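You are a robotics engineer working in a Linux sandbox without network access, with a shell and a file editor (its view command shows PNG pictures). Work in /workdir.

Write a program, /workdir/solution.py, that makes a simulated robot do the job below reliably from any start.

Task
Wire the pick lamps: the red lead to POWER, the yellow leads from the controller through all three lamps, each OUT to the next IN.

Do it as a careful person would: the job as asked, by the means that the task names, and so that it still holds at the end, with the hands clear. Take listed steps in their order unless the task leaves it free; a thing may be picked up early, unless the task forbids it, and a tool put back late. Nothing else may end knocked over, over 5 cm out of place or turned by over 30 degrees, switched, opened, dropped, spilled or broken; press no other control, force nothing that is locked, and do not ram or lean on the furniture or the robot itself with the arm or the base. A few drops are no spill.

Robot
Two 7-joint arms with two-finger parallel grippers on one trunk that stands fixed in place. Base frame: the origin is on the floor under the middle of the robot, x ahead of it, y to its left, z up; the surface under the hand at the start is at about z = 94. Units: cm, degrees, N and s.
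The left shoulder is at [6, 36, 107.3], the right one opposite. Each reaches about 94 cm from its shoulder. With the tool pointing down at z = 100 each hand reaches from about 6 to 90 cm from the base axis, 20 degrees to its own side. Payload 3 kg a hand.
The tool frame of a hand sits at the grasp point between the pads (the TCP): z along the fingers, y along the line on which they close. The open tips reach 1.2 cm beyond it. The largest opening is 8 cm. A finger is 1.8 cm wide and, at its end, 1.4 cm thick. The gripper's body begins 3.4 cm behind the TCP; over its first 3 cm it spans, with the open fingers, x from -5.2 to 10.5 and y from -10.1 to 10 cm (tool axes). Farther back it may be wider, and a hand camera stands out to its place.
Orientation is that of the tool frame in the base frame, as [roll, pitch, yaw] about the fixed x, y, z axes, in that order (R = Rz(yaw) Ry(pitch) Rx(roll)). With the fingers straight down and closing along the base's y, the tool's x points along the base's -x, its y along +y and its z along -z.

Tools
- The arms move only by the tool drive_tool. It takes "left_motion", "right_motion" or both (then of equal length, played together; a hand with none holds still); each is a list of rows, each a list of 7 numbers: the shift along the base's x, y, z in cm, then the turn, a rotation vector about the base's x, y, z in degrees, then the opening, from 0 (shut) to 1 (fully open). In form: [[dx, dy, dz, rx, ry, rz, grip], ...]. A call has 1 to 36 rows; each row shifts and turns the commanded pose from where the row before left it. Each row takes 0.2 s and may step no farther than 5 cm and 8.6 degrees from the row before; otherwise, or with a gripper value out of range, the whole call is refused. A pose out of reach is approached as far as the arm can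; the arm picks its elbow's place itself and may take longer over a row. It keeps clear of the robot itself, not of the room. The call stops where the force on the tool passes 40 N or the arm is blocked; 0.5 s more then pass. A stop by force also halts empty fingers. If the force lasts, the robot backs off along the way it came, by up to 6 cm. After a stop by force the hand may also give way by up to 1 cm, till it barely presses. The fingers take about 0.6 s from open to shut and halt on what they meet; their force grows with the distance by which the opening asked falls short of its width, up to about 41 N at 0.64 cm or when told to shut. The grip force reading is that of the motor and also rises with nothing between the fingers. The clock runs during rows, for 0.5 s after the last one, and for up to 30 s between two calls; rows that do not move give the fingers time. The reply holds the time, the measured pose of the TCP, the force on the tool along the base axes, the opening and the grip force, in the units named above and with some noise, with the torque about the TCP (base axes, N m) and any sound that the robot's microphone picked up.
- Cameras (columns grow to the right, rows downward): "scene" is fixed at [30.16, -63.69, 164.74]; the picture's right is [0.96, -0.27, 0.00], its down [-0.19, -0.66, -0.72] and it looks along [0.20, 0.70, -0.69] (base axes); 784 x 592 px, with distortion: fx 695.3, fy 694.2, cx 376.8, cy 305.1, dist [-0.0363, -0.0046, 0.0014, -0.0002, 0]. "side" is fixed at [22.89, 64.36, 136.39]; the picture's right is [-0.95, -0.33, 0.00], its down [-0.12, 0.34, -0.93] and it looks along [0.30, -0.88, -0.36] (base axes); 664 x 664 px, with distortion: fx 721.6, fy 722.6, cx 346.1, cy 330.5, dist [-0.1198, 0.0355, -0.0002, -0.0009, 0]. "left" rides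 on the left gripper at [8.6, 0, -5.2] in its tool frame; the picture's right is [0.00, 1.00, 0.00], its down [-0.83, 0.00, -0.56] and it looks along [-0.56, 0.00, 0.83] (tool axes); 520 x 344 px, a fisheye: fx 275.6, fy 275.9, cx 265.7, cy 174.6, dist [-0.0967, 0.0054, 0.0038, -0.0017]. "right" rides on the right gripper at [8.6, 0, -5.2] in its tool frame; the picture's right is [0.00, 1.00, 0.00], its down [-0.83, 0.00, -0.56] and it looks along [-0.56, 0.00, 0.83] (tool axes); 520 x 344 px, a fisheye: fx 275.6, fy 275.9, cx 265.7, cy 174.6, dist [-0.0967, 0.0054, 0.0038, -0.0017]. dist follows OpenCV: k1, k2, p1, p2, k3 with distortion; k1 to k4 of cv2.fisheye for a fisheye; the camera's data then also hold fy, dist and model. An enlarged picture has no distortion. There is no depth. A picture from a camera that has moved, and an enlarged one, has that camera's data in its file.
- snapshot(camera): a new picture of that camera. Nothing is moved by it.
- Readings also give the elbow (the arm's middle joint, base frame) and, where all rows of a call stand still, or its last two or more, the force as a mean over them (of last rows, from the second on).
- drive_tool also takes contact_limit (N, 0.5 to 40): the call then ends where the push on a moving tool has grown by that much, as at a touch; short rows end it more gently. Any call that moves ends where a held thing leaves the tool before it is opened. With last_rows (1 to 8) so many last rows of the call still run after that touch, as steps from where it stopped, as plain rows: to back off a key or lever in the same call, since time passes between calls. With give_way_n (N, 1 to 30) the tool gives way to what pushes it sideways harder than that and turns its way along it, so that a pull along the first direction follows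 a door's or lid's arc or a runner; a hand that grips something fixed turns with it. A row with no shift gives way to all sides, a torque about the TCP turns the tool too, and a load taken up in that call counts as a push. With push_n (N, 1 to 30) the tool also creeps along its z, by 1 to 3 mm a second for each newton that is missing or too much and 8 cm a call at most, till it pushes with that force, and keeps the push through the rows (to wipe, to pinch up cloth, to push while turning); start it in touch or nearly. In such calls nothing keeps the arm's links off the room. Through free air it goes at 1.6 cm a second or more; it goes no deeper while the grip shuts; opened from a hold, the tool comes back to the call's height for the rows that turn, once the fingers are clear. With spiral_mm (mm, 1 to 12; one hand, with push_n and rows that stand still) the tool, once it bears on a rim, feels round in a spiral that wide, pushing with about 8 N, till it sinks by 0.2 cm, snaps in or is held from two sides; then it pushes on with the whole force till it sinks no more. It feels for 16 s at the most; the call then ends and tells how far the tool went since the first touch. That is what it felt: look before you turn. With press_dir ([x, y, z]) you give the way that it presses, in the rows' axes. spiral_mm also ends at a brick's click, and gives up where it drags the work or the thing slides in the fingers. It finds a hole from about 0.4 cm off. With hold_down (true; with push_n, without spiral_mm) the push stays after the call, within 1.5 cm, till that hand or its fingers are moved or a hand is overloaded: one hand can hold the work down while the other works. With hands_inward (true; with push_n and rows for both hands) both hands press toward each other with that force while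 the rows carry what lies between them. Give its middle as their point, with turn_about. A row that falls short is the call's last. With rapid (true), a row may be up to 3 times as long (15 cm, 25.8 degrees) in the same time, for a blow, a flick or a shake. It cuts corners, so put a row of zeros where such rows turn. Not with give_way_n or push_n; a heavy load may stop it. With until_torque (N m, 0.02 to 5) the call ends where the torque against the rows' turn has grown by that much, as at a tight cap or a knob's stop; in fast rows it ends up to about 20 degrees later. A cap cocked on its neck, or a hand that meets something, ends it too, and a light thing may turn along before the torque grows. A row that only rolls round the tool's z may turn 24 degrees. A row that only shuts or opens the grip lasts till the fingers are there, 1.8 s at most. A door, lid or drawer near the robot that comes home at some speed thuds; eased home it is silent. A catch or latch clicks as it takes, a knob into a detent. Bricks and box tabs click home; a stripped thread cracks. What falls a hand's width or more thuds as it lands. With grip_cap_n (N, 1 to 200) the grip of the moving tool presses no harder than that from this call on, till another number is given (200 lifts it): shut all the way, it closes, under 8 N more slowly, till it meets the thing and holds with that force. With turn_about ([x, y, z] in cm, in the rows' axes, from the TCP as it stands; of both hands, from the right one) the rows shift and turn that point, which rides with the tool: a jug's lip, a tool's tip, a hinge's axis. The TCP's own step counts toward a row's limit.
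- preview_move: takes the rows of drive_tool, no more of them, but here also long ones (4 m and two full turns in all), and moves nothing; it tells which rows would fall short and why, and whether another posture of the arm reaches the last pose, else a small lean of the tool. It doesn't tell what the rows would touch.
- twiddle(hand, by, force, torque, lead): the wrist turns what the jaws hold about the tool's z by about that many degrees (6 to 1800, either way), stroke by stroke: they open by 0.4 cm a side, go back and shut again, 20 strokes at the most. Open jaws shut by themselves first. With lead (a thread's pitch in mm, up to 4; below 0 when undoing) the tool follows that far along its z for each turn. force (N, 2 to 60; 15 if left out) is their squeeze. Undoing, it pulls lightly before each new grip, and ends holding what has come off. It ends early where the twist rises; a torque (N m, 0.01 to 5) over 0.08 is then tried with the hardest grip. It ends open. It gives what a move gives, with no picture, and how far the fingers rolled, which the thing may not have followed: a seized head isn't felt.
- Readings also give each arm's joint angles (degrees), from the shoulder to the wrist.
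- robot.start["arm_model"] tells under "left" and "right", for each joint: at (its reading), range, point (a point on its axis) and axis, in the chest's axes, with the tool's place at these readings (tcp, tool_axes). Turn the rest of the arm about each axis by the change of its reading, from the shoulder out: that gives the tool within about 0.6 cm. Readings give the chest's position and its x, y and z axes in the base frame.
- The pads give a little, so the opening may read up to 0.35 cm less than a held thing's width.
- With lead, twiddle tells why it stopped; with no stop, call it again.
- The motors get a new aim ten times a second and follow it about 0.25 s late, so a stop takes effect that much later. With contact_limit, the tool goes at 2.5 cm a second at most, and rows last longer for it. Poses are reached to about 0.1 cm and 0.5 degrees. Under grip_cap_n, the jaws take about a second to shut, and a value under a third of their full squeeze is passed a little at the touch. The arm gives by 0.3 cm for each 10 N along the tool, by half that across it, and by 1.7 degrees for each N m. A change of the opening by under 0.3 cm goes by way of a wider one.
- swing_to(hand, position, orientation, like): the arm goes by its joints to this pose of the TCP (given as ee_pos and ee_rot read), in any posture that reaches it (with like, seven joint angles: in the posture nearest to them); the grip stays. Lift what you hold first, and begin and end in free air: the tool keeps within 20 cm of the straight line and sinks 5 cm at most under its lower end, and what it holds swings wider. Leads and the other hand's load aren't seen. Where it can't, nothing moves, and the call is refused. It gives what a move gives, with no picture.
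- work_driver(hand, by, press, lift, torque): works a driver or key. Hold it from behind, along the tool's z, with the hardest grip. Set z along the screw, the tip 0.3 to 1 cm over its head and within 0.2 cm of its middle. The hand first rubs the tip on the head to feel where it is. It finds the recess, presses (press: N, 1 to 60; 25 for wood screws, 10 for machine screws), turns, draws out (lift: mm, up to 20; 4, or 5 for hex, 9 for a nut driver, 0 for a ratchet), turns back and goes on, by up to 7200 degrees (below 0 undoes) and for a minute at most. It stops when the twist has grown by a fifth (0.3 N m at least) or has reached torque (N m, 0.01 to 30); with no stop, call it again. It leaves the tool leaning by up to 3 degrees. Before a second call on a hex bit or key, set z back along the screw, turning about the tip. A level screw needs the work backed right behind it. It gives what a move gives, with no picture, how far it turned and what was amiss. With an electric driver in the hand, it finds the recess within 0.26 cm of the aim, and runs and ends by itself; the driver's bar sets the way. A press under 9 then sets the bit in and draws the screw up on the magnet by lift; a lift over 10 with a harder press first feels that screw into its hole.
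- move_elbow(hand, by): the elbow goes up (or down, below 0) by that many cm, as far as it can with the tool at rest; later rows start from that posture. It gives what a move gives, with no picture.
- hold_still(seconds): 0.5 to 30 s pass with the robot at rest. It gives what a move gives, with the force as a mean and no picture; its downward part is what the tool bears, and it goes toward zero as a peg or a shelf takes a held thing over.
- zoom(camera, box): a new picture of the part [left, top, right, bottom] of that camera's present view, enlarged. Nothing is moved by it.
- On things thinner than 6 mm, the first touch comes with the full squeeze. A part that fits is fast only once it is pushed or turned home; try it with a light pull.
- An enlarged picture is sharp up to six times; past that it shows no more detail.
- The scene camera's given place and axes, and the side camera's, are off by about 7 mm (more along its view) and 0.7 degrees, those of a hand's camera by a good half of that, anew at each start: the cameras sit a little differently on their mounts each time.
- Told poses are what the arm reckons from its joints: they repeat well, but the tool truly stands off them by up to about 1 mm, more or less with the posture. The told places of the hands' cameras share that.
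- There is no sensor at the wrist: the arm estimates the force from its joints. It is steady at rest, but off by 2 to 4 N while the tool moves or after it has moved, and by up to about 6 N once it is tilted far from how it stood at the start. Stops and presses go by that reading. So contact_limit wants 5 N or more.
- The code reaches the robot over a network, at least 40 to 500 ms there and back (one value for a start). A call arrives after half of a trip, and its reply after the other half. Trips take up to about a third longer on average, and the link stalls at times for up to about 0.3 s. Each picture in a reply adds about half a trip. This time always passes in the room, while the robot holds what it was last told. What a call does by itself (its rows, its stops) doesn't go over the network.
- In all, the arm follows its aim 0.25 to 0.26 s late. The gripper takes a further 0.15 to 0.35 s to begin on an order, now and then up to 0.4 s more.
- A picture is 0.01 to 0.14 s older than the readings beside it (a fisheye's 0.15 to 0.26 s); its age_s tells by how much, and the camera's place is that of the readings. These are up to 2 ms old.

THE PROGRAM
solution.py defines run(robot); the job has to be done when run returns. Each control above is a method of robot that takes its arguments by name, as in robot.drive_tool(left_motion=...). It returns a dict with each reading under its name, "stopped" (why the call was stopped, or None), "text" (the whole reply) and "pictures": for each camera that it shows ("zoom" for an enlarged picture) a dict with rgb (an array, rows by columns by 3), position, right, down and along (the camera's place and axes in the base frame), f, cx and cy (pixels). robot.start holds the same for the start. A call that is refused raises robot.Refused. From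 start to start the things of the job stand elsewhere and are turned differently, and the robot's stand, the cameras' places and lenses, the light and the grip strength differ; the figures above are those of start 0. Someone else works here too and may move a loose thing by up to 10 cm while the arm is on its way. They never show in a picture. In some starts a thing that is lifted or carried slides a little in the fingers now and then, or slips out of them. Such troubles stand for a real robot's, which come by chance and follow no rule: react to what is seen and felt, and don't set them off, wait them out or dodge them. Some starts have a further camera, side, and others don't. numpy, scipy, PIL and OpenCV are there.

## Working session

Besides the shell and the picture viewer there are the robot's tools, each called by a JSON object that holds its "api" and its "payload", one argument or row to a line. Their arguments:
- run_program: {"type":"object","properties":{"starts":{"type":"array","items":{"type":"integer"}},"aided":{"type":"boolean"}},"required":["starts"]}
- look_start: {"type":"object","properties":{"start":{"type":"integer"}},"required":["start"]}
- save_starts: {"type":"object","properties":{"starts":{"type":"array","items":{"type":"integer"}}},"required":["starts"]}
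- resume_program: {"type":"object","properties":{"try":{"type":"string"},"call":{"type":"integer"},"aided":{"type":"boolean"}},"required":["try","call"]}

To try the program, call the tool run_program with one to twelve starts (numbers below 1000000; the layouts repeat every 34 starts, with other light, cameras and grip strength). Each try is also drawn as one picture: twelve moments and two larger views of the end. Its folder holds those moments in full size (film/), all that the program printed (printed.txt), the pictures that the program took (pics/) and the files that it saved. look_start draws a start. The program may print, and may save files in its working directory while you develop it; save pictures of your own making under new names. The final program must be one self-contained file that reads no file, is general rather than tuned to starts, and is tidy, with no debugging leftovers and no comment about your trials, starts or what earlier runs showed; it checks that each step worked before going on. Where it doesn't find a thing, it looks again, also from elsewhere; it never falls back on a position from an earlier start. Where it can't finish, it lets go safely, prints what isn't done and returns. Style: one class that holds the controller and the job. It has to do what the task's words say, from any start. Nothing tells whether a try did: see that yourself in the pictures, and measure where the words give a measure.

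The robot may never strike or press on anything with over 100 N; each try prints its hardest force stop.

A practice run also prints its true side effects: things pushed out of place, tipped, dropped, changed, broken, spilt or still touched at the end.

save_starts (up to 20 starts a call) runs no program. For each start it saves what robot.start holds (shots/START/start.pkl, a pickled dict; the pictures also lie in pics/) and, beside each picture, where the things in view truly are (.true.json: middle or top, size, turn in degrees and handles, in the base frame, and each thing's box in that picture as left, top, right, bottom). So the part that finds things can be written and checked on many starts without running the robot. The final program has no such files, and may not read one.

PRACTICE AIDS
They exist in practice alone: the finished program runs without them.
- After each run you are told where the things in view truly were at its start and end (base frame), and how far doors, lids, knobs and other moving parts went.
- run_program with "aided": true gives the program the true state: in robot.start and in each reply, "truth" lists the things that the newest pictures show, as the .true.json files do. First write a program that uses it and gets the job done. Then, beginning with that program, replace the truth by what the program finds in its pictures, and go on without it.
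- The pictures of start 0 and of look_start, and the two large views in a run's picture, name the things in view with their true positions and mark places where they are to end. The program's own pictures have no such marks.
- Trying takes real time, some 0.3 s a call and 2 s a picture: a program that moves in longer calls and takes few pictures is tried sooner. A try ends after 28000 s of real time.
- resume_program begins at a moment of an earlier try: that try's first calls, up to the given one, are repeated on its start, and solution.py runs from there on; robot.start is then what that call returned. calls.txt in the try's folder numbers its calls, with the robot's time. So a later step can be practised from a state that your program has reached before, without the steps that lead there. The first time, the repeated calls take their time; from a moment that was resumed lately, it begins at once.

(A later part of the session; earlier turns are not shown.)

{"api": "run_program", "payload": {
  "starts": [5031,5028,5020,5017,5000,5006,5030,5023,5012,5008,5021,5001]
}}

```text
start 5031: the program ran to its end; ended at 406 s after 201 calls; force stops 0; side effects: none; picture: runs/019_start5031/film.png
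truly, at the start (base frame, cm): red lead middle [55.7, 25.9, 94.4]; red plug middle [59.8, 20.3, 94.8], turned -85.0 degrees; yellow lead middle [54.4, 13.4, 94.3]; yellow plug middle [63.2, 16.3, 94.8], turned -98.0 degrees; yellow plug middle [62.2, 8.3, 94.8], turned -97.0 degrees; yellow lead middle [58.6, -5.6, 94.4]; yellow plug middle [64.7, 0.4, 94.8], turned -76.0 degrees; yellow plug middle [66.6, -7.4, 94.8], turned -76.0 degrees; yellow lead middle [47.0, -6.4, 94.3]; yellow plug middle [54.8, -1.5, 94.8], turned -84.0 degrees; yellow plug middle [55.7, -9.5, 94.8], turned -84.0 degrees; terminal power switch middle [73.0, -34.0, 115.8], turned to 30.0 degrees (shut -30.0, open 30.0); next order key middle [73.4, -42.5, 116.2], slid to -0.0 (shut 0.0, open 0.3); dish lid middle [86.0, -15.8, 111.6], turned -90.0 degrees; pumpkin slice middle [85.8, -15.6, 108.5], turned -90.0 degrees; long dish middle [86.0, -15.6, 108.7], turned -90.0 degrees
truly, at the end (base frame, cm): red lead middle [59.1, 24.7, 95.2]; red plug middle [67.8, 21.2, 97.6], turned -89.0 degrees; yellow lead middle [59.5, 11.3, 96.5]; yellow plug middle [67.8, 14.8, 97.6], turned -90.0 degrees; yellow plug middle [67.8, 7.9, 97.6], turned -90.0 degrees; yellow lead middle [60.4, -2.2, 96.7]; yellow plug middle [67.8, 1.5, 97.6], turned -91.0 degrees; yellow plug middle [67.8, -5.4, 97.6], turned -90.0 degrees; yellow lead middle [59.5, -15.2, 96.6]; yellow plug middle [67.8, -11.8, 97.6], turned -90.0 degrees; yellow plug middle [67.8, -18.7, 97.6], turned -90.0 degrees; next order key middle [73.4, -42.5, 116.2], slid to -0.0 (shut 0.0, open 0.3); terminal power switch middle [73.0, -34.0, 115.8], turned to 30.0 degrees (shut -30.0, open 30.0); cancel key middle [73.4, -49.0, 116.2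], slid to -0.0 (shut 0.0, open 0.3)
truly, parts that move: terminal power switch turns from -30 (shut) to 30 (open) degrees: 30 at the start, 30 to 30 on the way, 30 at the end; next order key slides from 0 (shut) to 3 (open) mm: -0 at the start, -0 to -0 on the way, -0 at the end; cancel key slides from 0 (shut) to 3 (open) mm: -0 at the start, -0 to -0 on the way, -0 at the end; top tool drawer unit drawer slides from 0 (shut) to 480 (open) mm: 0 at the start, 0 to 0 on the way, 0 at the end; second tool drawer unit drawer slides from 0 (shut) to 480 (open) mm: 0 at the start, 0 to 0 on the way, 0 at the end
The pick lamps are wired.

start 5028: the program ran to its end; ended at 385 s after 201 calls; force stops 0; side effects: none; picture: runs/019_start5028/film.png
truly, at the start (base frame, cm): red lead middle [56.2, 16.3, 94.4]; red plug middle [61.1, 10.7, 94.8], turned -95.0 degrees; yellow lead middle [52.0, 5.1, 94.3]; yellow plug middle [61.1, 6.7, 94.8], turned -105.0 degrees; yellow plug middle [59.0, -1.0, 94.8], turned -105.0 degrees; yellow lead middle [58.0, -12.1, 94.3]; yellow plug middle [66.9, -9.6, 94.8], turned -101.0 degrees; yellow plug middle [65.5, -17.5, 94.8], turned -100.0 degrees; yellow lead middle [50.1, -15.5, 94.4]; yellow plug middle [58.3, -11.2, 94.8], turned -88.0 degrees; yellow plug middle [58.6, -19.3, 94.8], turned -88.0 degrees; terminal power switch middle [73.0, -44.0, 115.8], turned to 30.0 degrees (shut -30.0, open 30.0); dish lid middle [86.0, -25.8, 111.6], turned -90.0 degrees; pumpkin slice middle [85.8, -25.6, 108.5], turned -90.0 degrees; long dish middle [86.0, -25.6, 108.7], turned -90.0 degrees; next order key middle [73.5, -52.5, 116.2], slid to -0.0 (shut 0.0, open 0.3)
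truly, at the end (base frame, cm): red lead middle [59.1, 14.4, 95.1]; red plug middle [67.8, 11.2, 97.6], turned -90.0 degrees; yellow lead middle [59.5, 1.3, 96.5]; yellow plug middle [67.8, 4.8, 97.6], turned -91.0 degrees; yellow plug middle [67.8, -2.2, 97.6], turned -88.0 degrees; yellow lead middle [59.6, -11.9, 95.9]; yellow plug middle [67.8, -8.5, 97.6], turned -90.0 degrees; yellow plug middle [67.7, -15.3, 97.6], turned -92.0 degrees; yellow lead middle [59.5, -25.3, 96.5]; yellow plug middle [67.8, -21.8, 97.6], turned -90.0 degrees; yellow plug middle [67.8, -28.7, 97.6], turned -89.0 degrees; terminal power switch middle [73.0, -44.0, 115.8], turned to 30.0 degrees (shut -30.0, open 30.0); next order key middle [73.5, -52.5, 116.2], slid to -0.0 (shut 0.0, open 0.3); cancel key middle [73.5, -59.0, 116.2], slid to -0.0 (shut 0.0, open 0.3)
truly, parts that move: terminal power switch turns from -30 (shut) to 30 (open) degrees: 30 at the start, 30 to 30 on the way, 30 at the end; next order key slides from 0 (shut) to 3 (open) mm: -0 at the start, -0 to -0 on the way, -0 at the end; cancel key slides from 0 (shut) to 3 (open) mm: -0 at the start, -0 to -0 on the way, -0 at the end; top tool drawer unit drawer slides from 0 (shut) to 480 (open) mm: 0 at the start, 0 to 0 on the way, 0 at the end; second tool drawer unit drawer slides from 0 (shut) to 480 (open) mm: 0 at the start, 0 to 0 on the way, 0 at the end
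The pick lamps are wired.

start 5020: the program ran to its end; ended at 319 s after 188 calls; force stops 0; side effects: none; picture: runs/019_start5020/film.png
truly, at the start (base frame, cm): red lead middle [46.4, 26.1, 94.4]; red plug middle [51.8, 21.0, 94.8], turned -90.0 degrees; yellow lead middle [42.5, 15.7, 94.3]; yellow plug middle [51.6, 16.9, 94.8], turned -108.0 degrees; yellow plug middle [49.2, 9.3, 94.8], turned -108.0 degrees; yellow lead middle [42.6, -6.8, 94.5]; yellow plug middle [48.2, 0.8, 94.8], turned -62.0 degrees; yellow plug middle [51.7, -6.5, 94.8], turned -60.0 degrees; yellow lead middle [43.4, -14.3, 94.5]; yellow plug middle [52.2, -14.4, 94.9], turned -117.0 degrees; yellow plug middle [50.3, -19.8, 94.8], turned -102.0 degrees; terminal power switch middle [63.0, -34.0, 115.8], turned to 30.0 degrees (shut -30.0, open 30.0); next order key middle [63.4, -42.5, 116.2], slid to -0.0 (shut 0.0, open 0.3); dish lid middle [76.0, -15.8, 111.6], turned -90.0 degrees; pumpkin slice middle [75.8, -15.6, 108.5], turned -90.0 degrees; long dish middle [76.0, -15.6, 108.7], turned -90.0 degrees
truly, at the end (base frame, cm): red lead middle [49.1, 24.6, 95.2]; red plug middle [57.8, 21.2, 97.6], turned -90.0 degrees; yellow lead middle [49.5, 11.3, 96.5]; yellow plug middle [57.8, 14.8, 97.6], turned -90.0 degrees; yellow plug middle [57.8, 7.9, 97.6], turned -90.0 degrees; yellow lead middle [49.7, -3.3, 96.7]; yellow plug middle [57.8, 1.5, 97.6], turned -90.0 degrees; yellow plug middle [57.8, -5.4, 97.6], turned -90.0 degrees; yellow lead middle [50.7, -12.6, 96.6]; yellow plug middle [57.8, -11.8, 97.6], turned -90.0 degrees; yellow plug middle [57.8, -18.7, 97.6], turned -90.0 degrees; next order key middle [63.4, -42.5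, 116.2], slid to -0.0 (shut 0.0, open 0.3); terminal power switch middle [63.0, -34.0, 115.8], turned to 30.0 degrees (shut -30.0, open 30.0); cancel key middle [63.4, -49.0, 116.2], slid to -0.0 (shut 0.0, open 0.3); long dish middle [76.0, -45.0, 127.8], turned -90.0 degrees; dish lid middle [76.0, -45.2, 130.7], turned -90.0 degrees
truly, parts that move: terminal power switch turns from -30 (shut) to 30 (open) degrees: 30 at the start, 30 to 30 on the way, 30 at the end; next order key slides from 0 (shut) to 3 (open) mm: -0 at the start, -0 to -0 on the way, -0 at the end; cancel key slides from 0 (shut) to 3 (open) mm: -0 at the start, -0 to -0 on the way, -0 at the end; top tool drawer unit drawer slides from 0 (shut) to 480 (open) mm: 0 at the start, 0 to 0 on the way, 0 at the end; second tool drawer unit drawer slides from 0 (shut) to 480 (open) mm: 0 at the start, 0 to 0 on the way, 0 at the end
The pick lamps are wired.

start 5017: the program ran to its end; ended at 357 s after 188 calls; force stops 0; side effects: none; picture: runs/019_start5017/film.png
truly, at the start (base frame, cm): red lead middle [56.5, 26.1, 94.4]; red plug middle [62.0, 20.9, 94.8], turned -91.0 degrees; yellow lead middle [55.7, 14.3, 94.3]; yellow plug middle [64.4, 17.5, 94.8], turned -95.0 degrees; yellow plug middle [63.7, 9.5, 94.8], turned -95.0 degrees; yellow lead middle [53.4, -2.6, 94.3]; yellow plug middle [61.7, 1.5, 94.8], turned -90.0 degrees; yellow plug middle [61.8, -6.5, 94.8], turned -90.0 degrees; yellow lead middle [44.2, -4.0, 94.3]; yellow plug middle [52.6, -0.3, 94.8], turned -91.0 degrees; yellow plug middle [52.4, -8.3, 94.8], turned -91.0 degrees; terminal power switch middle [73.0, -34.0, 115.8], turned to 30.0 degrees (shut -30.0, open 30.0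); dish lid middle [86.0, -15.8, 111.6], turned -90.0 degrees; next order key middle [73.4, -42.5, 116.2], slid to -0.0 (shut 0.0, open 0.3); pumpkin slice middle [85.8, -15.6, 108.5], turned -90.0 degrees; long dish middle [86.0, -15.6, 108.7], turned -90.0 degrees
truly, at the end (base frame, cm): red lead middle [59.1, 24.5, 95.2]; red plug middle [67.8, 21.2, 97.6], turned -90.0 degrees; yellow lead middle [59.5, 11.3, 96.5]; yellow plug middle [67.8, 14.8, 97.6], turned -90.0 degrees; yellow plug middle [67.8, 7.9, 97.6], turned -90.0 degrees; yellow lead middle [59.6, -1.8, 95.9]; yellow plug middle [67.8, 1.5, 97.6], turned -91.0 degrees; yellow plug middle [67.8, -5.4, 97.6], turned -90.0 degrees; yellow lead middle [59.5, -15.2, 96.6]; yellow plug middle [67.8, -11.8, 97.6], turned -90.0 degrees; yellow plug middle [67.8, -18.7, 97.6], turned -90.0 degrees; next order key middle [73.4, -42.5, 116.2], slid to -0.0 (shut 0.0, open 0.3); terminal power switch middle [73.0, -34.0, 115.8], turned to 30.0 degrees (shut -30.0, open 30.0); cancel key middle [73.4, -49.0, 116.2], slid to -0.0 (shut 0.0, open 0.3)
truly, parts that move: terminal power switch turns from -30 (shut) to 30 (open) degrees: 30 at the start, 30 to 30 on the way, 30 at the end; next order key slides from 0 (shut) to 3 (open) mm: -0 at the start, -0 to -0 on the way, -0 at the end; cancel key slides from 0 (shut) to 3 (open) mm: -0 at the start, -0 to -0 on the way, -0 at the end; top tool drawer unit drawer slides from 0 (shut) to 480 (open) mm: 0 at the start, 0 to 0 on the way, 0 at the end; second tool drawer unit drawer slides from 0 (shut) to 480 (open) mm: 0 at the start, 0 to 0 on the way, 0 at the end
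The pick lamps are wired.

start 5000: the program ran to its end; ended at 407 s after 230 calls; force stops 0; side effects: none; picture: runs/019_start5000/film.png
truly, at the start (base frame, cm): red lead middle [45.8, 26.5, 94.4]; red plug middle [49.8, 21.0, 94.8], turned -88.0 degrees; yellow lead middle [41.1, 15.7, 94.3]; yellow plug middle [50.2, 17.0, 94.8], turned -107.0 degrees; yellow plug middle [47.8, 9.4, 94.8], turned -107.0 degrees; yellow lead middle [40.7, -1.9, 94.5]; yellow plug middle [49.3, 1.5, 94.8], turned -94.0 degrees; yellow plug middle [48.8, -6.5, 94.9], turned -94.0 degrees; yellow lead middle [46.5, -6.4, 94.3]; yellow plug middle [55.8, -6.1, 94.8], turned -114.0 degrees; yellow plug middle [52.5, -13.4, 94.8], turned -114.0 degrees; terminal power switch middle [63.0, -34.0, 115.8], turned to 30.0 degrees (shut -30.0, open 30.0); dish lid middle [76.0, -15.8, 111.6], turned -90.0 degrees; pumpkin slice middle [75.8, -15.6, 108.5], turned -90.0 degrees; long dish middle [76.0, -15.6, 108.7], turned -90.0 degrees; next order key middle [63.5, -42.5, 116.2], slid to -0.0 (shut 0.0, open 0.3)
truly, at the end (base frame, cm): red lead middle [49.1, 24.8, 95.2]; red plug middle [57.8, 21.2, 97.6], turned -90.0 degrees; yellow lead middle [49.5, 11.4, 96.6]; yellow plug middle [57.8, 14.8, 97.6], turned -90.0 degrees; yellow plug middle [57.8, 7.9, 97.6], turned -90.0 degrees; yellow lead middle [49.5, -2.0, 96.3]; yellow plug middle [57.8, 1.5, 97.6], turned -90.0 degrees; yellow plug middle [57.7, -5.4, 97.5], turned -89.0 degrees; yellow lead middle [49.5, -15.3, 96.5]; yellow plug middle [57.8, -11.8, 97.6], turned -90.0 degrees; yellow plug middle [57.8, -18.7, 97.6], turned -89.0 degrees; next order key middle [63.5, -42.5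, 116.2], slid to -0.0 (shut 0.0, open 0.3); cancel key middle [63.5, -49.0, 116.2], slid to -0.0 (shut 0.0, open 0.3); terminal power switch middle [63.0, -34.0, 115.8], turned to 30.0 degrees (shut -30.0, open 30.0); long dish middle [76.0, -45.0, 127.8], turned -90.0 degrees; dish lid middle [76.0, -45.2, 130.7], turned -90.0 degrees
truly, parts that move: terminal power switch turns from -30 (shut) to 30 (open) degrees: 30 at the start, 30 to 30 on the way, 30 at the end; next order key slides from 0 (shut) to 3 (open) mm: -0 at the start, -0 to -0 on the way, -0 at the end; cancel key slides from 0 (shut) to 3 (open) mm: -0 at the start, -0 to -0 on the way, -0 at the end; top tool drawer unit drawer slides from 0 (shut) to 480 (open) mm: 0 at the start, 0 to 0 on the way, 0 at the end; second tool drawer unit drawer slides from 0 (shut) to 480 (open) mm: 0 at the start, 0 to 0 on the way, 0 at the end
The pick lamps are wired.

start 5006: the program ran to its end; ended at 411 s after 189 calls; force stops 0; side effects: none; picture: runs/019_start5006/film.png
truly, at the start (base frame, cm): red lead middle [50.3, 26.8, 94.4]; red plug middle [53.3, 20.5, 94.8], turned -93.0 degrees; yellow lead middle [44.0, 9.6, 94.3]; yellow plug middle [50.4, 16.2, 94.8], turned -70.0 degrees; yellow plug middle [53.2, 8.7, 94.8], turned -70.0 degrees; yellow lead middle [40.6, -2.5, 94.3]; yellow plug middle [48.7, 2.0, 94.8], turned -86.0 degrees; yellow plug middle [49.2, -5.9, 94.8], turned -86.0 degrees; yellow lead middle [51.1, -7.2, 94.3]; yellow plug middle [60.3, -7.0, 94.8], turned -115.0 degrees; yellow plug middle [57.0, -14.3, 94.8], turned -115.0 degrees; terminal power switch middle [68.0, -34.0, 115.8], turned to 30.0 degrees (shut -30.0, open 30.0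); dish lid middle [81.0, -15.8, 111.6], turned -90.0 degrees; next order key middle [68.5, -42.5, 116.2], slid to -0.0 (shut 0.0, open 0.3); pumpkin slice middle [80.8, -15.6, 108.5], turned -90.0 degrees; long dish middle [81.0, -15.6, 108.7], turned -90.0 degrees
truly, at the end (base frame, cm): red lead middle [54.1, 24.9, 95.2]; red plug middle [62.8, 21.2, 97.6], turned -90.0 degrees; yellow lead middle [54.5, 11.4, 96.5]; yellow plug middle [62.8, 14.8, 97.6], turned -90.0 degrees; yellow plug middle [62.8, 7.9, 97.6], turned -90.0 degrees; yellow lead middle [54.5, -1.9, 96.5]; yellow plug middle [62.8, 1.5, 97.6], turned -90.0 degrees; yellow plug middle [62.8, -5.4, 97.6], turned -90.0 degrees; yellow lead middle [54.5, -15.1, 96.3]; yellow plug middle [62.7, -11.8, 97.5], turned -90.0 degrees; yellow plug middle [62.7, -18.6, 97.6], turned -92.0 degrees; next order key middle [68.5, -42.5, 116.2], slid to -0.0 (shut 0.0, open 0.3); terminal power switch middle [68.0, -34.0, 115.8], turned to 30.0 degrees (shut -30.0, open 30.0); cancel key middle [68.5, -49.0, 116.2], slid to -0.0 (shut 0.0, open 0.3); long dish middle [81.0, -45.0, 127.8], turned -90.0 degrees; dish lid middle [81.0, -45.2, 130.7], turned -90.0 degrees
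truly, parts that move: terminal power switch turns from -30 (shut) to 30 (open) degrees: 30 at the start, 30 to 30 on the way, 30 at the end; next order key slides from 0 (shut) to 3 (open) mm: -0 at the start, -0 to -0 on the way, -0 at the end; cancel key slides from 0 (shut) to 3 (open) mm: -0 at the start, -0 to -0 on the way, -0 at the end; top tool drawer unit drawer slides from 0 (shut) to 480 (open) mm: 0 at the start, 0 to 0 on the way, 0 at the end; second tool drawer unit drawer slides from 0 (shut) to 480 (open) mm: 0 at the start, 0 to 0 on the way, 0 at the end
The pick lamps are wired.

start 5030: the program ran to its end; ended at 356 s after 199 calls; force stops 0; side effects: none; picture: runs/019_start5030/film.png
truly, at the start (base frame, cm): red lead middle [52.8, 20.0, 94.4]; red plug middle [60.1, 15.9, 94.8], turned -89.0 degrees; yellow lead middle [46.3, 8.9, 94.3]; yellow plug middle [55.0, 12.2, 94.8], turned -95.0 degrees; yellow plug middle [54.3, 4.2, 94.8], turned -95.0 degrees; yellow lead middle [52.0, -8.6, 94.3]; yellow plug middle [59.9, -3.8, 94.8], turned -84.0 degrees; yellow plug middle [60.7, -11.8, 94.8], turned -84.0 degrees; yellow lead middle [44.2, -12.0, 94.4]; yellow plug middle [51.7, -6.6, 94.8], turned -79.0 degrees; yellow plug middle [53.1, -14.5, 94.8], turned -79.0 degrees; terminal power switch middle [68.0, -39.0, 115.8], turned to 30.0 degrees (shut -30.0, open 30.0); next order key middle [68.4, -47.5, 116.2], slid to -0.0 (shut 0.0, open 0.3); dish lid middle [81.0, -20.8, 111.6], turned -90.0 degrees; pumpkin slice middle [80.8, -20.6, 108.5], turned -90.0 degrees; long dish middle [81.0, -20.6, 108.7], turned -90.0 degrees
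truly, at the end (base frame, cm): red lead middle [54.1, 19.1, 95.0]; red plug middle [62.8, 16.2, 97.5], turned -90.0 degrees; yellow lead middle [54.5, 6.3, 96.4]; yellow plug middle [62.8, 9.8, 97.6], turned -90.0 degrees; yellow plug middle [62.8, 2.9, 97.6], turned -90.0 degrees; yellow lead middle [54.6, -7.0, 95.9]; yellow plug middle [62.8, -3.5, 97.6], turned -90.0 degrees; yellow plug middle [62.8, -10.5, 97.6], turned -89.0 degrees; yellow lead middle [54.5, -20.3, 96.6]; yellow plug middle [62.8, -16.8, 97.6], turned -90.0 degrees; yellow plug middle [62.8, -23.7, 97.6], turned -90.0 degrees; terminal power switch middle [68.0, -39.0, 115.8], turned to 30.0 degrees (shut -30.0, open 30.0); next order key middle [68.4, -47.5, 116.2], slid to -0.0 (shut 0.0, open 0.3); cancel key middle [68.4, -54.0, 116.2], slid to -0.0 (shut 0.0, open 0.3); long dish middle [81.0, -50.0, 127.8], turned -90.0 degrees
truly, parts that move: terminal power switch turns from -30 (shut) to 30 (open) degrees: 30 at the start, 30 to 30 on the way, 30 at the end; next order key slides from 0 (shut) to 3 (open) mm: -0 at the start, -0 to -0 on the way, -0 at the end; cancel key slides from 0 (shut) to 3 (open) mm: -0 at the start, -0 to -0 on the way, -0 at the end; top tool drawer unit drawer slides from 0 (shut) to 480 (open) mm: 0 at the start, 0 to 0 on the way, 0 at the end; second tool drawer unit drawer slides from 0 (shut) to 480 (open) mm: 0 at the start, 0 to 0 on the way, 0 at the end
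The pick lamps are wired.

start 5023: the program ran to its end; ended at 327 s after 190 calls; force stops 0; side effects: none; picture: runs/019_start5023/film.png
truly, at the start (base frame, cm): red lead middle [62.5, 20.2, 94.4]; red plug middle [69.5, 15.8, 94.8], turned -90.0 degrees; yellow lead middle [53.0, 8.6, 94.3]; yellow plug middle [61.3, 12.7, 94.8], turned -89.0 degrees; yellow plug middle [61.4, 4.7, 94.8], turned -89.0 degrees; yellow lead middle [58.7, -7.7, 94.3]; yellow plug middle [67.3, -4.3, 94.8], turned -94.0 degrees; yellow plug middle [66.8, -12.3, 94.8], turned -94.0 degrees; yellow lead middle [52.6, -23.5, 94.3]; yellow plug middle [60.5, -18.8, 94.8], turned -85.0 degrees; yellow plug middle [61.3, -26.7, 94.8], turned -84.0 degrees; terminal power switch middle [78.0, -39.0, 115.8], turned to 30.0 degrees (shut -30.0, open 30.0); next order key middle [78.4, -47.5, 116.2], slid to -0.0 (shut 0.0, open 0.3); cancel key middle [78.4, -54.0, 116.2], slid to -0.0 (shut 0.0, open 0.3)
truly, at the end (base frame, cm): red lead middle [64.1, 19.3, 95.1]; red plug middle [72.8, 16.2, 97.6], turned -90.0 degrees; yellow lead middle [64.5, 6.3, 96.5]; yellow plug middle [72.8, 9.8, 97.6], turned -90.0 degrees; yellow plug middle [72.8, 2.9, 97.6], turned -90.0 degrees; yellow lead middle [64.5, -6.9, 96.4]; yellow plug middle [72.7, -3.5, 97.5], turned -90.0 degrees; yellow plug middle [72.8, -10.4, 97.6], turned -91.0 degrees; yellow lead middle [64.5, -20.2, 96.3]; yellow plug middle [72.8, -16.8, 97.6], turned -90.0 degrees; yellow plug middle [72.7, -23.7, 97.5], turned -90.0 degrees; terminal power switch middle [78.0, -39.0, 115.8], turned to 30.0 degrees (shut -30.0, open 30.0); next order key middle [78.4, -47.5, 116.2], slid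 to -0.0 (shut 0.0, open 0.3); cancel key middle [78.4, -54.0, 116.2], slid to -0.0 (shut 0.0, open 0.3)
truly, parts that move: terminal power switch turns from -30 (shut) to 30 (open) degrees: 30 at the start, 30 to 30 on the way, 30 at the end; next order key slides from 0 (shut) to 3 (open) mm: -0 at the start, -0 to -0 on the way, -0 at the end; cancel key slides from 0 (shut) to 3 (open) mm: -0 at the start, -0 to -0 on the way, -0 at the end; top tool drawer unit drawer slides from 0 (shut) to 480 (open) mm: 0 at the start, 0 to 0 on the way, 0 at the end; second tool drawer unit drawer slides from 0 (shut) to 480 (open) mm: 0 at the start, 0 to 0 on the way, 0 at the end
The pick lamps are wired.

start 5012: the program ran to its end; ended at 355 s after 203 calls; force stops 0; side effects: none; picture: runs/019_start5012/film.png
truly, at the start (base frame, cm): red lead middle [45.5, 16.8, 94.4]; red plug middle [49.0, 10.6, 94.8], turned -93.0 degrees; yellow lead middle [41.9, 4.6, 94.3]; yellow plug middle [51.0, 6.0, 94.8], turned -106.0 degrees; yellow plug middle [48.8, -1.6, 94.8], turned -106.0 degrees; yellow lead middle [46.1, -16.1, 94.3]; yellow plug middle [52.1, -9.0, 94.8], turned -66.0 degrees; yellow plug middle [55.3, -16.3, 94.8], turned -66.0 degrees; yellow lead middle [45.3, -22.1, 94.6]; yellow plug middle [54.1, -25.0, 94.8], turned -134.0 degrees; yellow plug middle [48.5, -30.7, 94.8], turned -134.0 degrees; terminal power switch middle [63.0, -44.0, 115.8], turned to 30.0 degrees (shut -30.0, open 30.0); dish lid middle [76.0, -25.8, 111.6], turned -90.0 degrees; next order key middle [63.4, -52.5, 116.2], slid to -0.0 (shut 0.0, open 0.3); pumpkin slice middle [75.8, -25.6, 108.5], turned -90.0 degrees; long dish middle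 [76.0, -25.6, 108.7], turned -90.0 degrees
truly, at the end (base frame, cm): red lead middle [49.1, 14.8, 95.2]; red plug middle [57.8, 11.2, 97.6], turned -90.0 degrees; yellow lead middle [49.5, 1.3, 96.4]; yellow plug middle [57.8, 4.8, 97.6], turned -90.0 degrees; yellow plug middle [57.8, -2.1, 97.6], turned -90.0 degrees; yellow lead middle [49.5, -11.9, 96.2]; yellow plug middle [57.7, -8.5, 97.5], turned -90.0 degrees; yellow plug middle [57.7, -15.4, 97.5], turned -90.0 degrees; yellow lead middle [49.5, -25.2, 96.6]; yellow plug middle [57.8, -21.8, 97.6], turned -91.0 degrees; yellow plug middle [57.8, -28.7, 97.6], turned -90.0 degrees; terminal power switch middle [63.0, -44.0, 115.8], turned to 30.0 degrees (shut -30.0, open 30.0); next order key middle [63.4, -52.5, 116.2], slid to -0.0 (shut 0.0, open 0.3); cancel key middle [63.4, -59.0, 116.2], slid to -0.0 (shut 0.0, open 0.3); long dish middle [76.0, -55.0, 127.8], turned -90.0 degrees; dish lid middle [76.0, -55.2, 130.7], turned -90.0 degrees
truly, parts that move: terminal power switch turns from -30 (shut) to 30 (open) degrees: 30 at the start, 30 to 30 on the way, 30 at the end; next order key slides from 0 (shut) to 3 (open) mm: -0 at the start, -0 to -0 on the way, -0 at the end; cancel key slides from 0 (shut) to 3 (open) mm: -0 at the start, -0 to -0 on the way, -0 at the end; top tool drawer unit drawer slides from 0 (shut) to 480 (open) mm: 0 at the start, 0 to 0 on the way, 0 at the end; second tool drawer unit drawer slides from 0 (shut) to 480 (open) mm: 0 at the start, 0 to 0 on the way, 0 at the end
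The pick lamps are wired.

start 5008: the program ran to its end; ended at 341 s after 179 calls; force stops 0; side effects: none; picture: runs/019_start5008/film.png
truly, at the start (base frame, cm): red lead middle [52.2, 15.4, 94.4]; red plug middle [58.7, 10.8, 94.8], turned -88.0 degrees; yellow lead middle [45.7, 3.9, 94.3]; yellow plug middle [54.3, 7.4, 94.8], turned -93.0 degrees; yellow plug middle [53.8, -0.6, 94.8], turned -93.0 degrees; yellow lead middle [51.2, -14.8, 94.3]; yellow plug middle [59.2, -10.2, 94.8], turned -86.0 degrees; yellow plug middle [59.8, -18.2, 94.8], turned -86.0 degrees; yellow lead middle [49.8, -32.5, 94.3]; yellow plug middle [56.5, -26.1, 94.8], turned -72.0 degrees; yellow plug middle [59.0, -33.6, 94.8], turned -72.0 degrees; terminal power switch middle [68.0, -44.0, 115.8], turned to 30.0 degrees (shut -30.0, open 30.0); next order key middle [68.4, -52.5, 116.2], slid to -0.0 (shut 0.0, open 0.3); dish lid middle [81.0, -25.8, 111.6], turned -90.0 degrees; cancel key middle [68.4, -59.0, 116.2], slid to -0.0 (shut 0.0, open 0.3); pumpkin slice middle [80.8, -25.6, 108.5], turned -90.0 degrees
truly, at the end (base frame, cm): red lead middle [54.1, 14.4, 95.1]; red plug middle [62.8, 11.2, 97.6], turned -90.0 degrees; yellow lead middle [54.5, 1.4, 96.5]; yellow plug middle [62.8, 4.8, 97.6], turned -90.0 degrees; yellow plug middle [62.8, -2.1, 97.6], turned -90.0 degrees; yellow lead middle [54.5, -11.9, 96.5]; yellow plug middle [62.8, -8.5, 97.6], turned -90.0 degrees; yellow plug middle [62.8, -15.4, 97.6], turned -90.0 degrees; yellow lead middle [54.5, -25.3, 96.6]; yellow plug middle [62.8, -21.8, 97.6], turned -90.0 degrees; yellow plug middle [62.8, -28.7, 97.6], turned -90.0 degrees; terminal power switch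 middle [68.0, -44.0, 115.8], turned to 30.0 degrees (shut -30.0, open 30.0); next order key middle [68.4, -52.5, 116.2], slid to -0.0 (shut 0.0, open 0.3); cancel key middle [68.4, -59.0, 116.2], slid to -0.0 (shut 0.0, open 0.3)
truly, parts that move: terminal power switch turns from -30 (shut) to 30 (open) degrees: 30 at the start, 30 to 30 on the way, 30 at the end; next order key slides from 0 (shut) to 3 (open) mm: -0 at the start, -0 to -0 on the way, -0 at the end; cancel key slides from 0 (shut) to 3 (open) mm: -0 at the start, -0 to -0 on the way, -0 at the end; top tool drawer unit drawer slides from 0 (shut) to 480 (open) mm: 0 at the start, 0 to 0 on the way, 0 at the end; second tool drawer unit drawer slides from 0 (shut) to 480 (open) mm: 0 at the start, 0 to 0 on the way, 0 at the end
The pick lamps are wired.

start 5021: the program ran to its end; ended at 338 s after 190 calls; force stops 0; side effects: none; picture: runs/019_start5021/film.png
truly, at the start (base frame, cm): red lead middle [51.4, 11.1, 94.4]; red plug middle [56.8, 6.0, 94.8], turned -90.0 degrees; yellow lead middle [48.5, 0.0, 94.3]; yellow plug middle [57.4, 2.5, 94.8], turned -100.0 degrees; yellow plug middle [56.1, -5.4, 94.8], turned -100.0 degrees; yellow lead middle [45.0, -18.2, 94.3]; yellow plug middle [53.3, -15.0, 94.8], turned -89.0 degrees; yellow plug middle [53.4, -23.0, 94.8], turned -89.0 degrees; yellow lead middle [36.8, -26.8, 94.2]; yellow plug middle [45.3, -23.1, 94.8], turned -92.0 degrees; yellow plug middle [44.9, -31.1, 94.8], turned -92.0 degrees; terminal power switch middle [68.0, -49.0, 115.8], turned to 30.0 degrees (shut -30.0, open 30.0); next order key middle [68.5, -57.5, 116.2], slid to -0.0 (shut 0.0, open 0.3); cancel key middle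 [68.5, -64.0, 116.2], slid to -0.0 (shut 0.0, open 0.3); long dish middle [81.0, -60.0, 127.8], turned -90.0 degrees; dish lid middle [81.0, -30.8, 111.6], turned -90.0 degrees
truly, at the end (base frame, cm): red lead middle [54.1, 9.6, 95.1]; red plug middle [62.8, 6.2, 97.6], turned -90.0 degrees; yellow lead middle [54.5, -3.6, 96.6]; yellow plug middle [62.8, -0.2, 97.6], turned -91.0 degrees; yellow plug middle [62.8, -7.1, 97.6], turned -90.0 degrees; yellow lead middle [54.5, -16.0, 96.6]; yellow plug middle [62.8, -13.5, 97.6], turned -90.0 degrees; yellow plug middle [62.8, -20.4, 97.6], turned -90.0 degrees; yellow lead middle [54.5, -30.2, 96.6]; yellow plug middle [62.8, -26.8, 97.6], turned -90.0 degrees; yellow plug middle [62.8, -33.7, 97.6], turned -90.0 degrees; terminal power switch middle [68.0, -49.0, 115.8], turned to 30.0 degrees (shut -30.0, open 30.0); next order key middle [68.5, -57.5, 116.2], slid to -0.0 (shut 0.0, open 0.3); cancel key middle [68.5, -64.0, 116.2], slid to -0.0 (shut 0.0, open 0.3)
truly, parts that move: terminal power switch turns from -30 (shut) to 30 (open) degrees: 30 at the start, 30 to 30 on the way, 30 at the end; next order key slides from 0 (shut) to 3 (open) mm: -0 at the start, -0 to -0 on the way, -0 at the end; cancel key slides from 0 (shut) to 3 (open) mm: -0 at the start, -0 to -0 on the way, -0 at the end; top tool drawer unit drawer slides from 0 (shut) to 480 (open) mm: 0 at the start, 0 to 0 on the way, 0 at the end; second tool drawer unit drawer slides from 0 (shut) to 480 (open) mm: 0 at the start, 0 to 0 on the way, 0 at the end
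The pick lamps are wired.

start 5001: the program ran to its end; ended at 305 s after 177 calls; force stops 0; side effects: none; picture: runs/019_start5001/film.png
truly, at the start (base frame, cm): red lead middle [57.3, 25.5, 94.4]; red plug middle [63.9, 21.0, 94.8], turned -90.0 degrees; yellow lead middle [51.0, 13.1, 94.3]; yellow plug middle [59.0, 17.6, 94.8], turned -86.0 degrees; yellow plug middle [59.6, 9.6, 94.8], turned -86.0 degrees; yellow lead middle [51.0, -3.7, 94.3]; yellow plug middle [59.4, 0.1, 94.8], turned -91.0 degrees; yellow plug middle [59.2, -7.9, 94.8], turned -91.0 degrees; yellow lead middle [44.4, -19.6, 94.3]; yellow plug middle [49.7, -12.0, 94.8], turned -61.0 degrees; yellow plug middle [53.6, -19.0, 94.8], turned -61.0 degrees; terminal power switch middle [73.0, -34.0, 115.8], turned to 30.0 degrees (shut -30.0, open 30.0); dish lid middle [86.0, -15.8, 111.6], turned -90.0 degrees; pumpkin slice middle [85.8, -15.6, 108.5], turned -90.0 degrees; long dish middle [86.0, -15.6, 108.7], turned -90.0 degrees; next order key middle [73.4, -42.5, 116.2], slid to -0.0 (shut 0.0, open 0.3)
truly, at the end (base frame, cm): red lead middle [59.1, 24.3, 95.1]; red plug middle [67.8, 21.2, 97.6], turned -90.0 degrees; yellow lead middle [59.5, 11.3, 96.6]; yellow plug middle [67.8, 14.7, 97.6], turned -89.0 degrees; yellow plug middle [67.8, 7.9, 97.6], turned -90.0 degrees; yellow lead middle [59.5, -1.9, 96.5]; yellow plug middle [67.8, 1.5, 97.6], turned -90.0 degrees; yellow plug middle [67.8, -5.4, 97.6], turned -90.0 degrees; yellow lead middle [59.5, -15.2, 96.5]; yellow plug middle [67.8, -11.8, 97.6], turned -90.0 degrees; yellow plug middle [67.8, -18.7, 97.6], turned -90.0 degrees; next order key middle [73.4, -42.5, 116.2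], slid to -0.0 (shut 0.0, open 0.3); terminal power switch middle [73.0, -34.0, 115.8], turned to 30.0 degrees (shut -30.0, open 30.0); cancel key middle [73.4, -49.0, 116.2], slid to -0.0 (shut 0.0, open 0.3)
truly, parts that move: terminal power switch turns from -30 (shut) to 30 (open) degrees: 30 at the start, 30 to 30 on the way, 30 at the end; next order key slides from 0 (shut) to 3 (open) mm: -0 at the start, -0 to -0 on the way, -0 at the end; cancel key slides from 0 (shut) to 3 (open) mm: -0 at the start, -0 to -0 on the way, -0 at the end; top tool drawer unit drawer slides from 0 (shut) to 480 (open) mm: 0 at the start, 0 to 0 on the way, 0 at the end; second tool drawer unit drawer slides from 0 (shut) to 480 (open) mm: 0 at the start, 0 to 0 on the way, 0 at the end
The pick lamps are wired.
```

```bash
cd /workdir; cmp job.py solution.py && echo same; ls runs | tail -15; for d in runs/019_*; do echo "== $d"; cat $d/printed.txt; done; wc -l solution.py
```

```text
same
018_start41
018_start498
018_start5
019_start5000
019_start5001
019_start5006
019_start5008
019_start5012
019_start5017
019_start5020
019_start5021
019_start5023
019_start5028
019_start5030
019_start5031
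== runs/019_start5000
The pick lamps are wired.
== runs/019_start5001
The pick lamps are wired.
== runs/019_start5006
The pick lamps are wired.
== runs/019_start5008
The pick lamps are wired.
== runs/019_start5012
The pick lamps are wired.
== runs/019_start5017
The pick lamps are wired.
== runs/019_start5020
The pick lamps are wired.
== runs/019_start5021
The pick lamps are wired.
== runs/019_start5023
The pick lamps are wired.
== runs/019_start5028
The pick lamps are wired.
== runs/019_start5030
The pick lamps are wired.
== runs/019_start5031
The pick lamps are wired.
1255 solution.py
```

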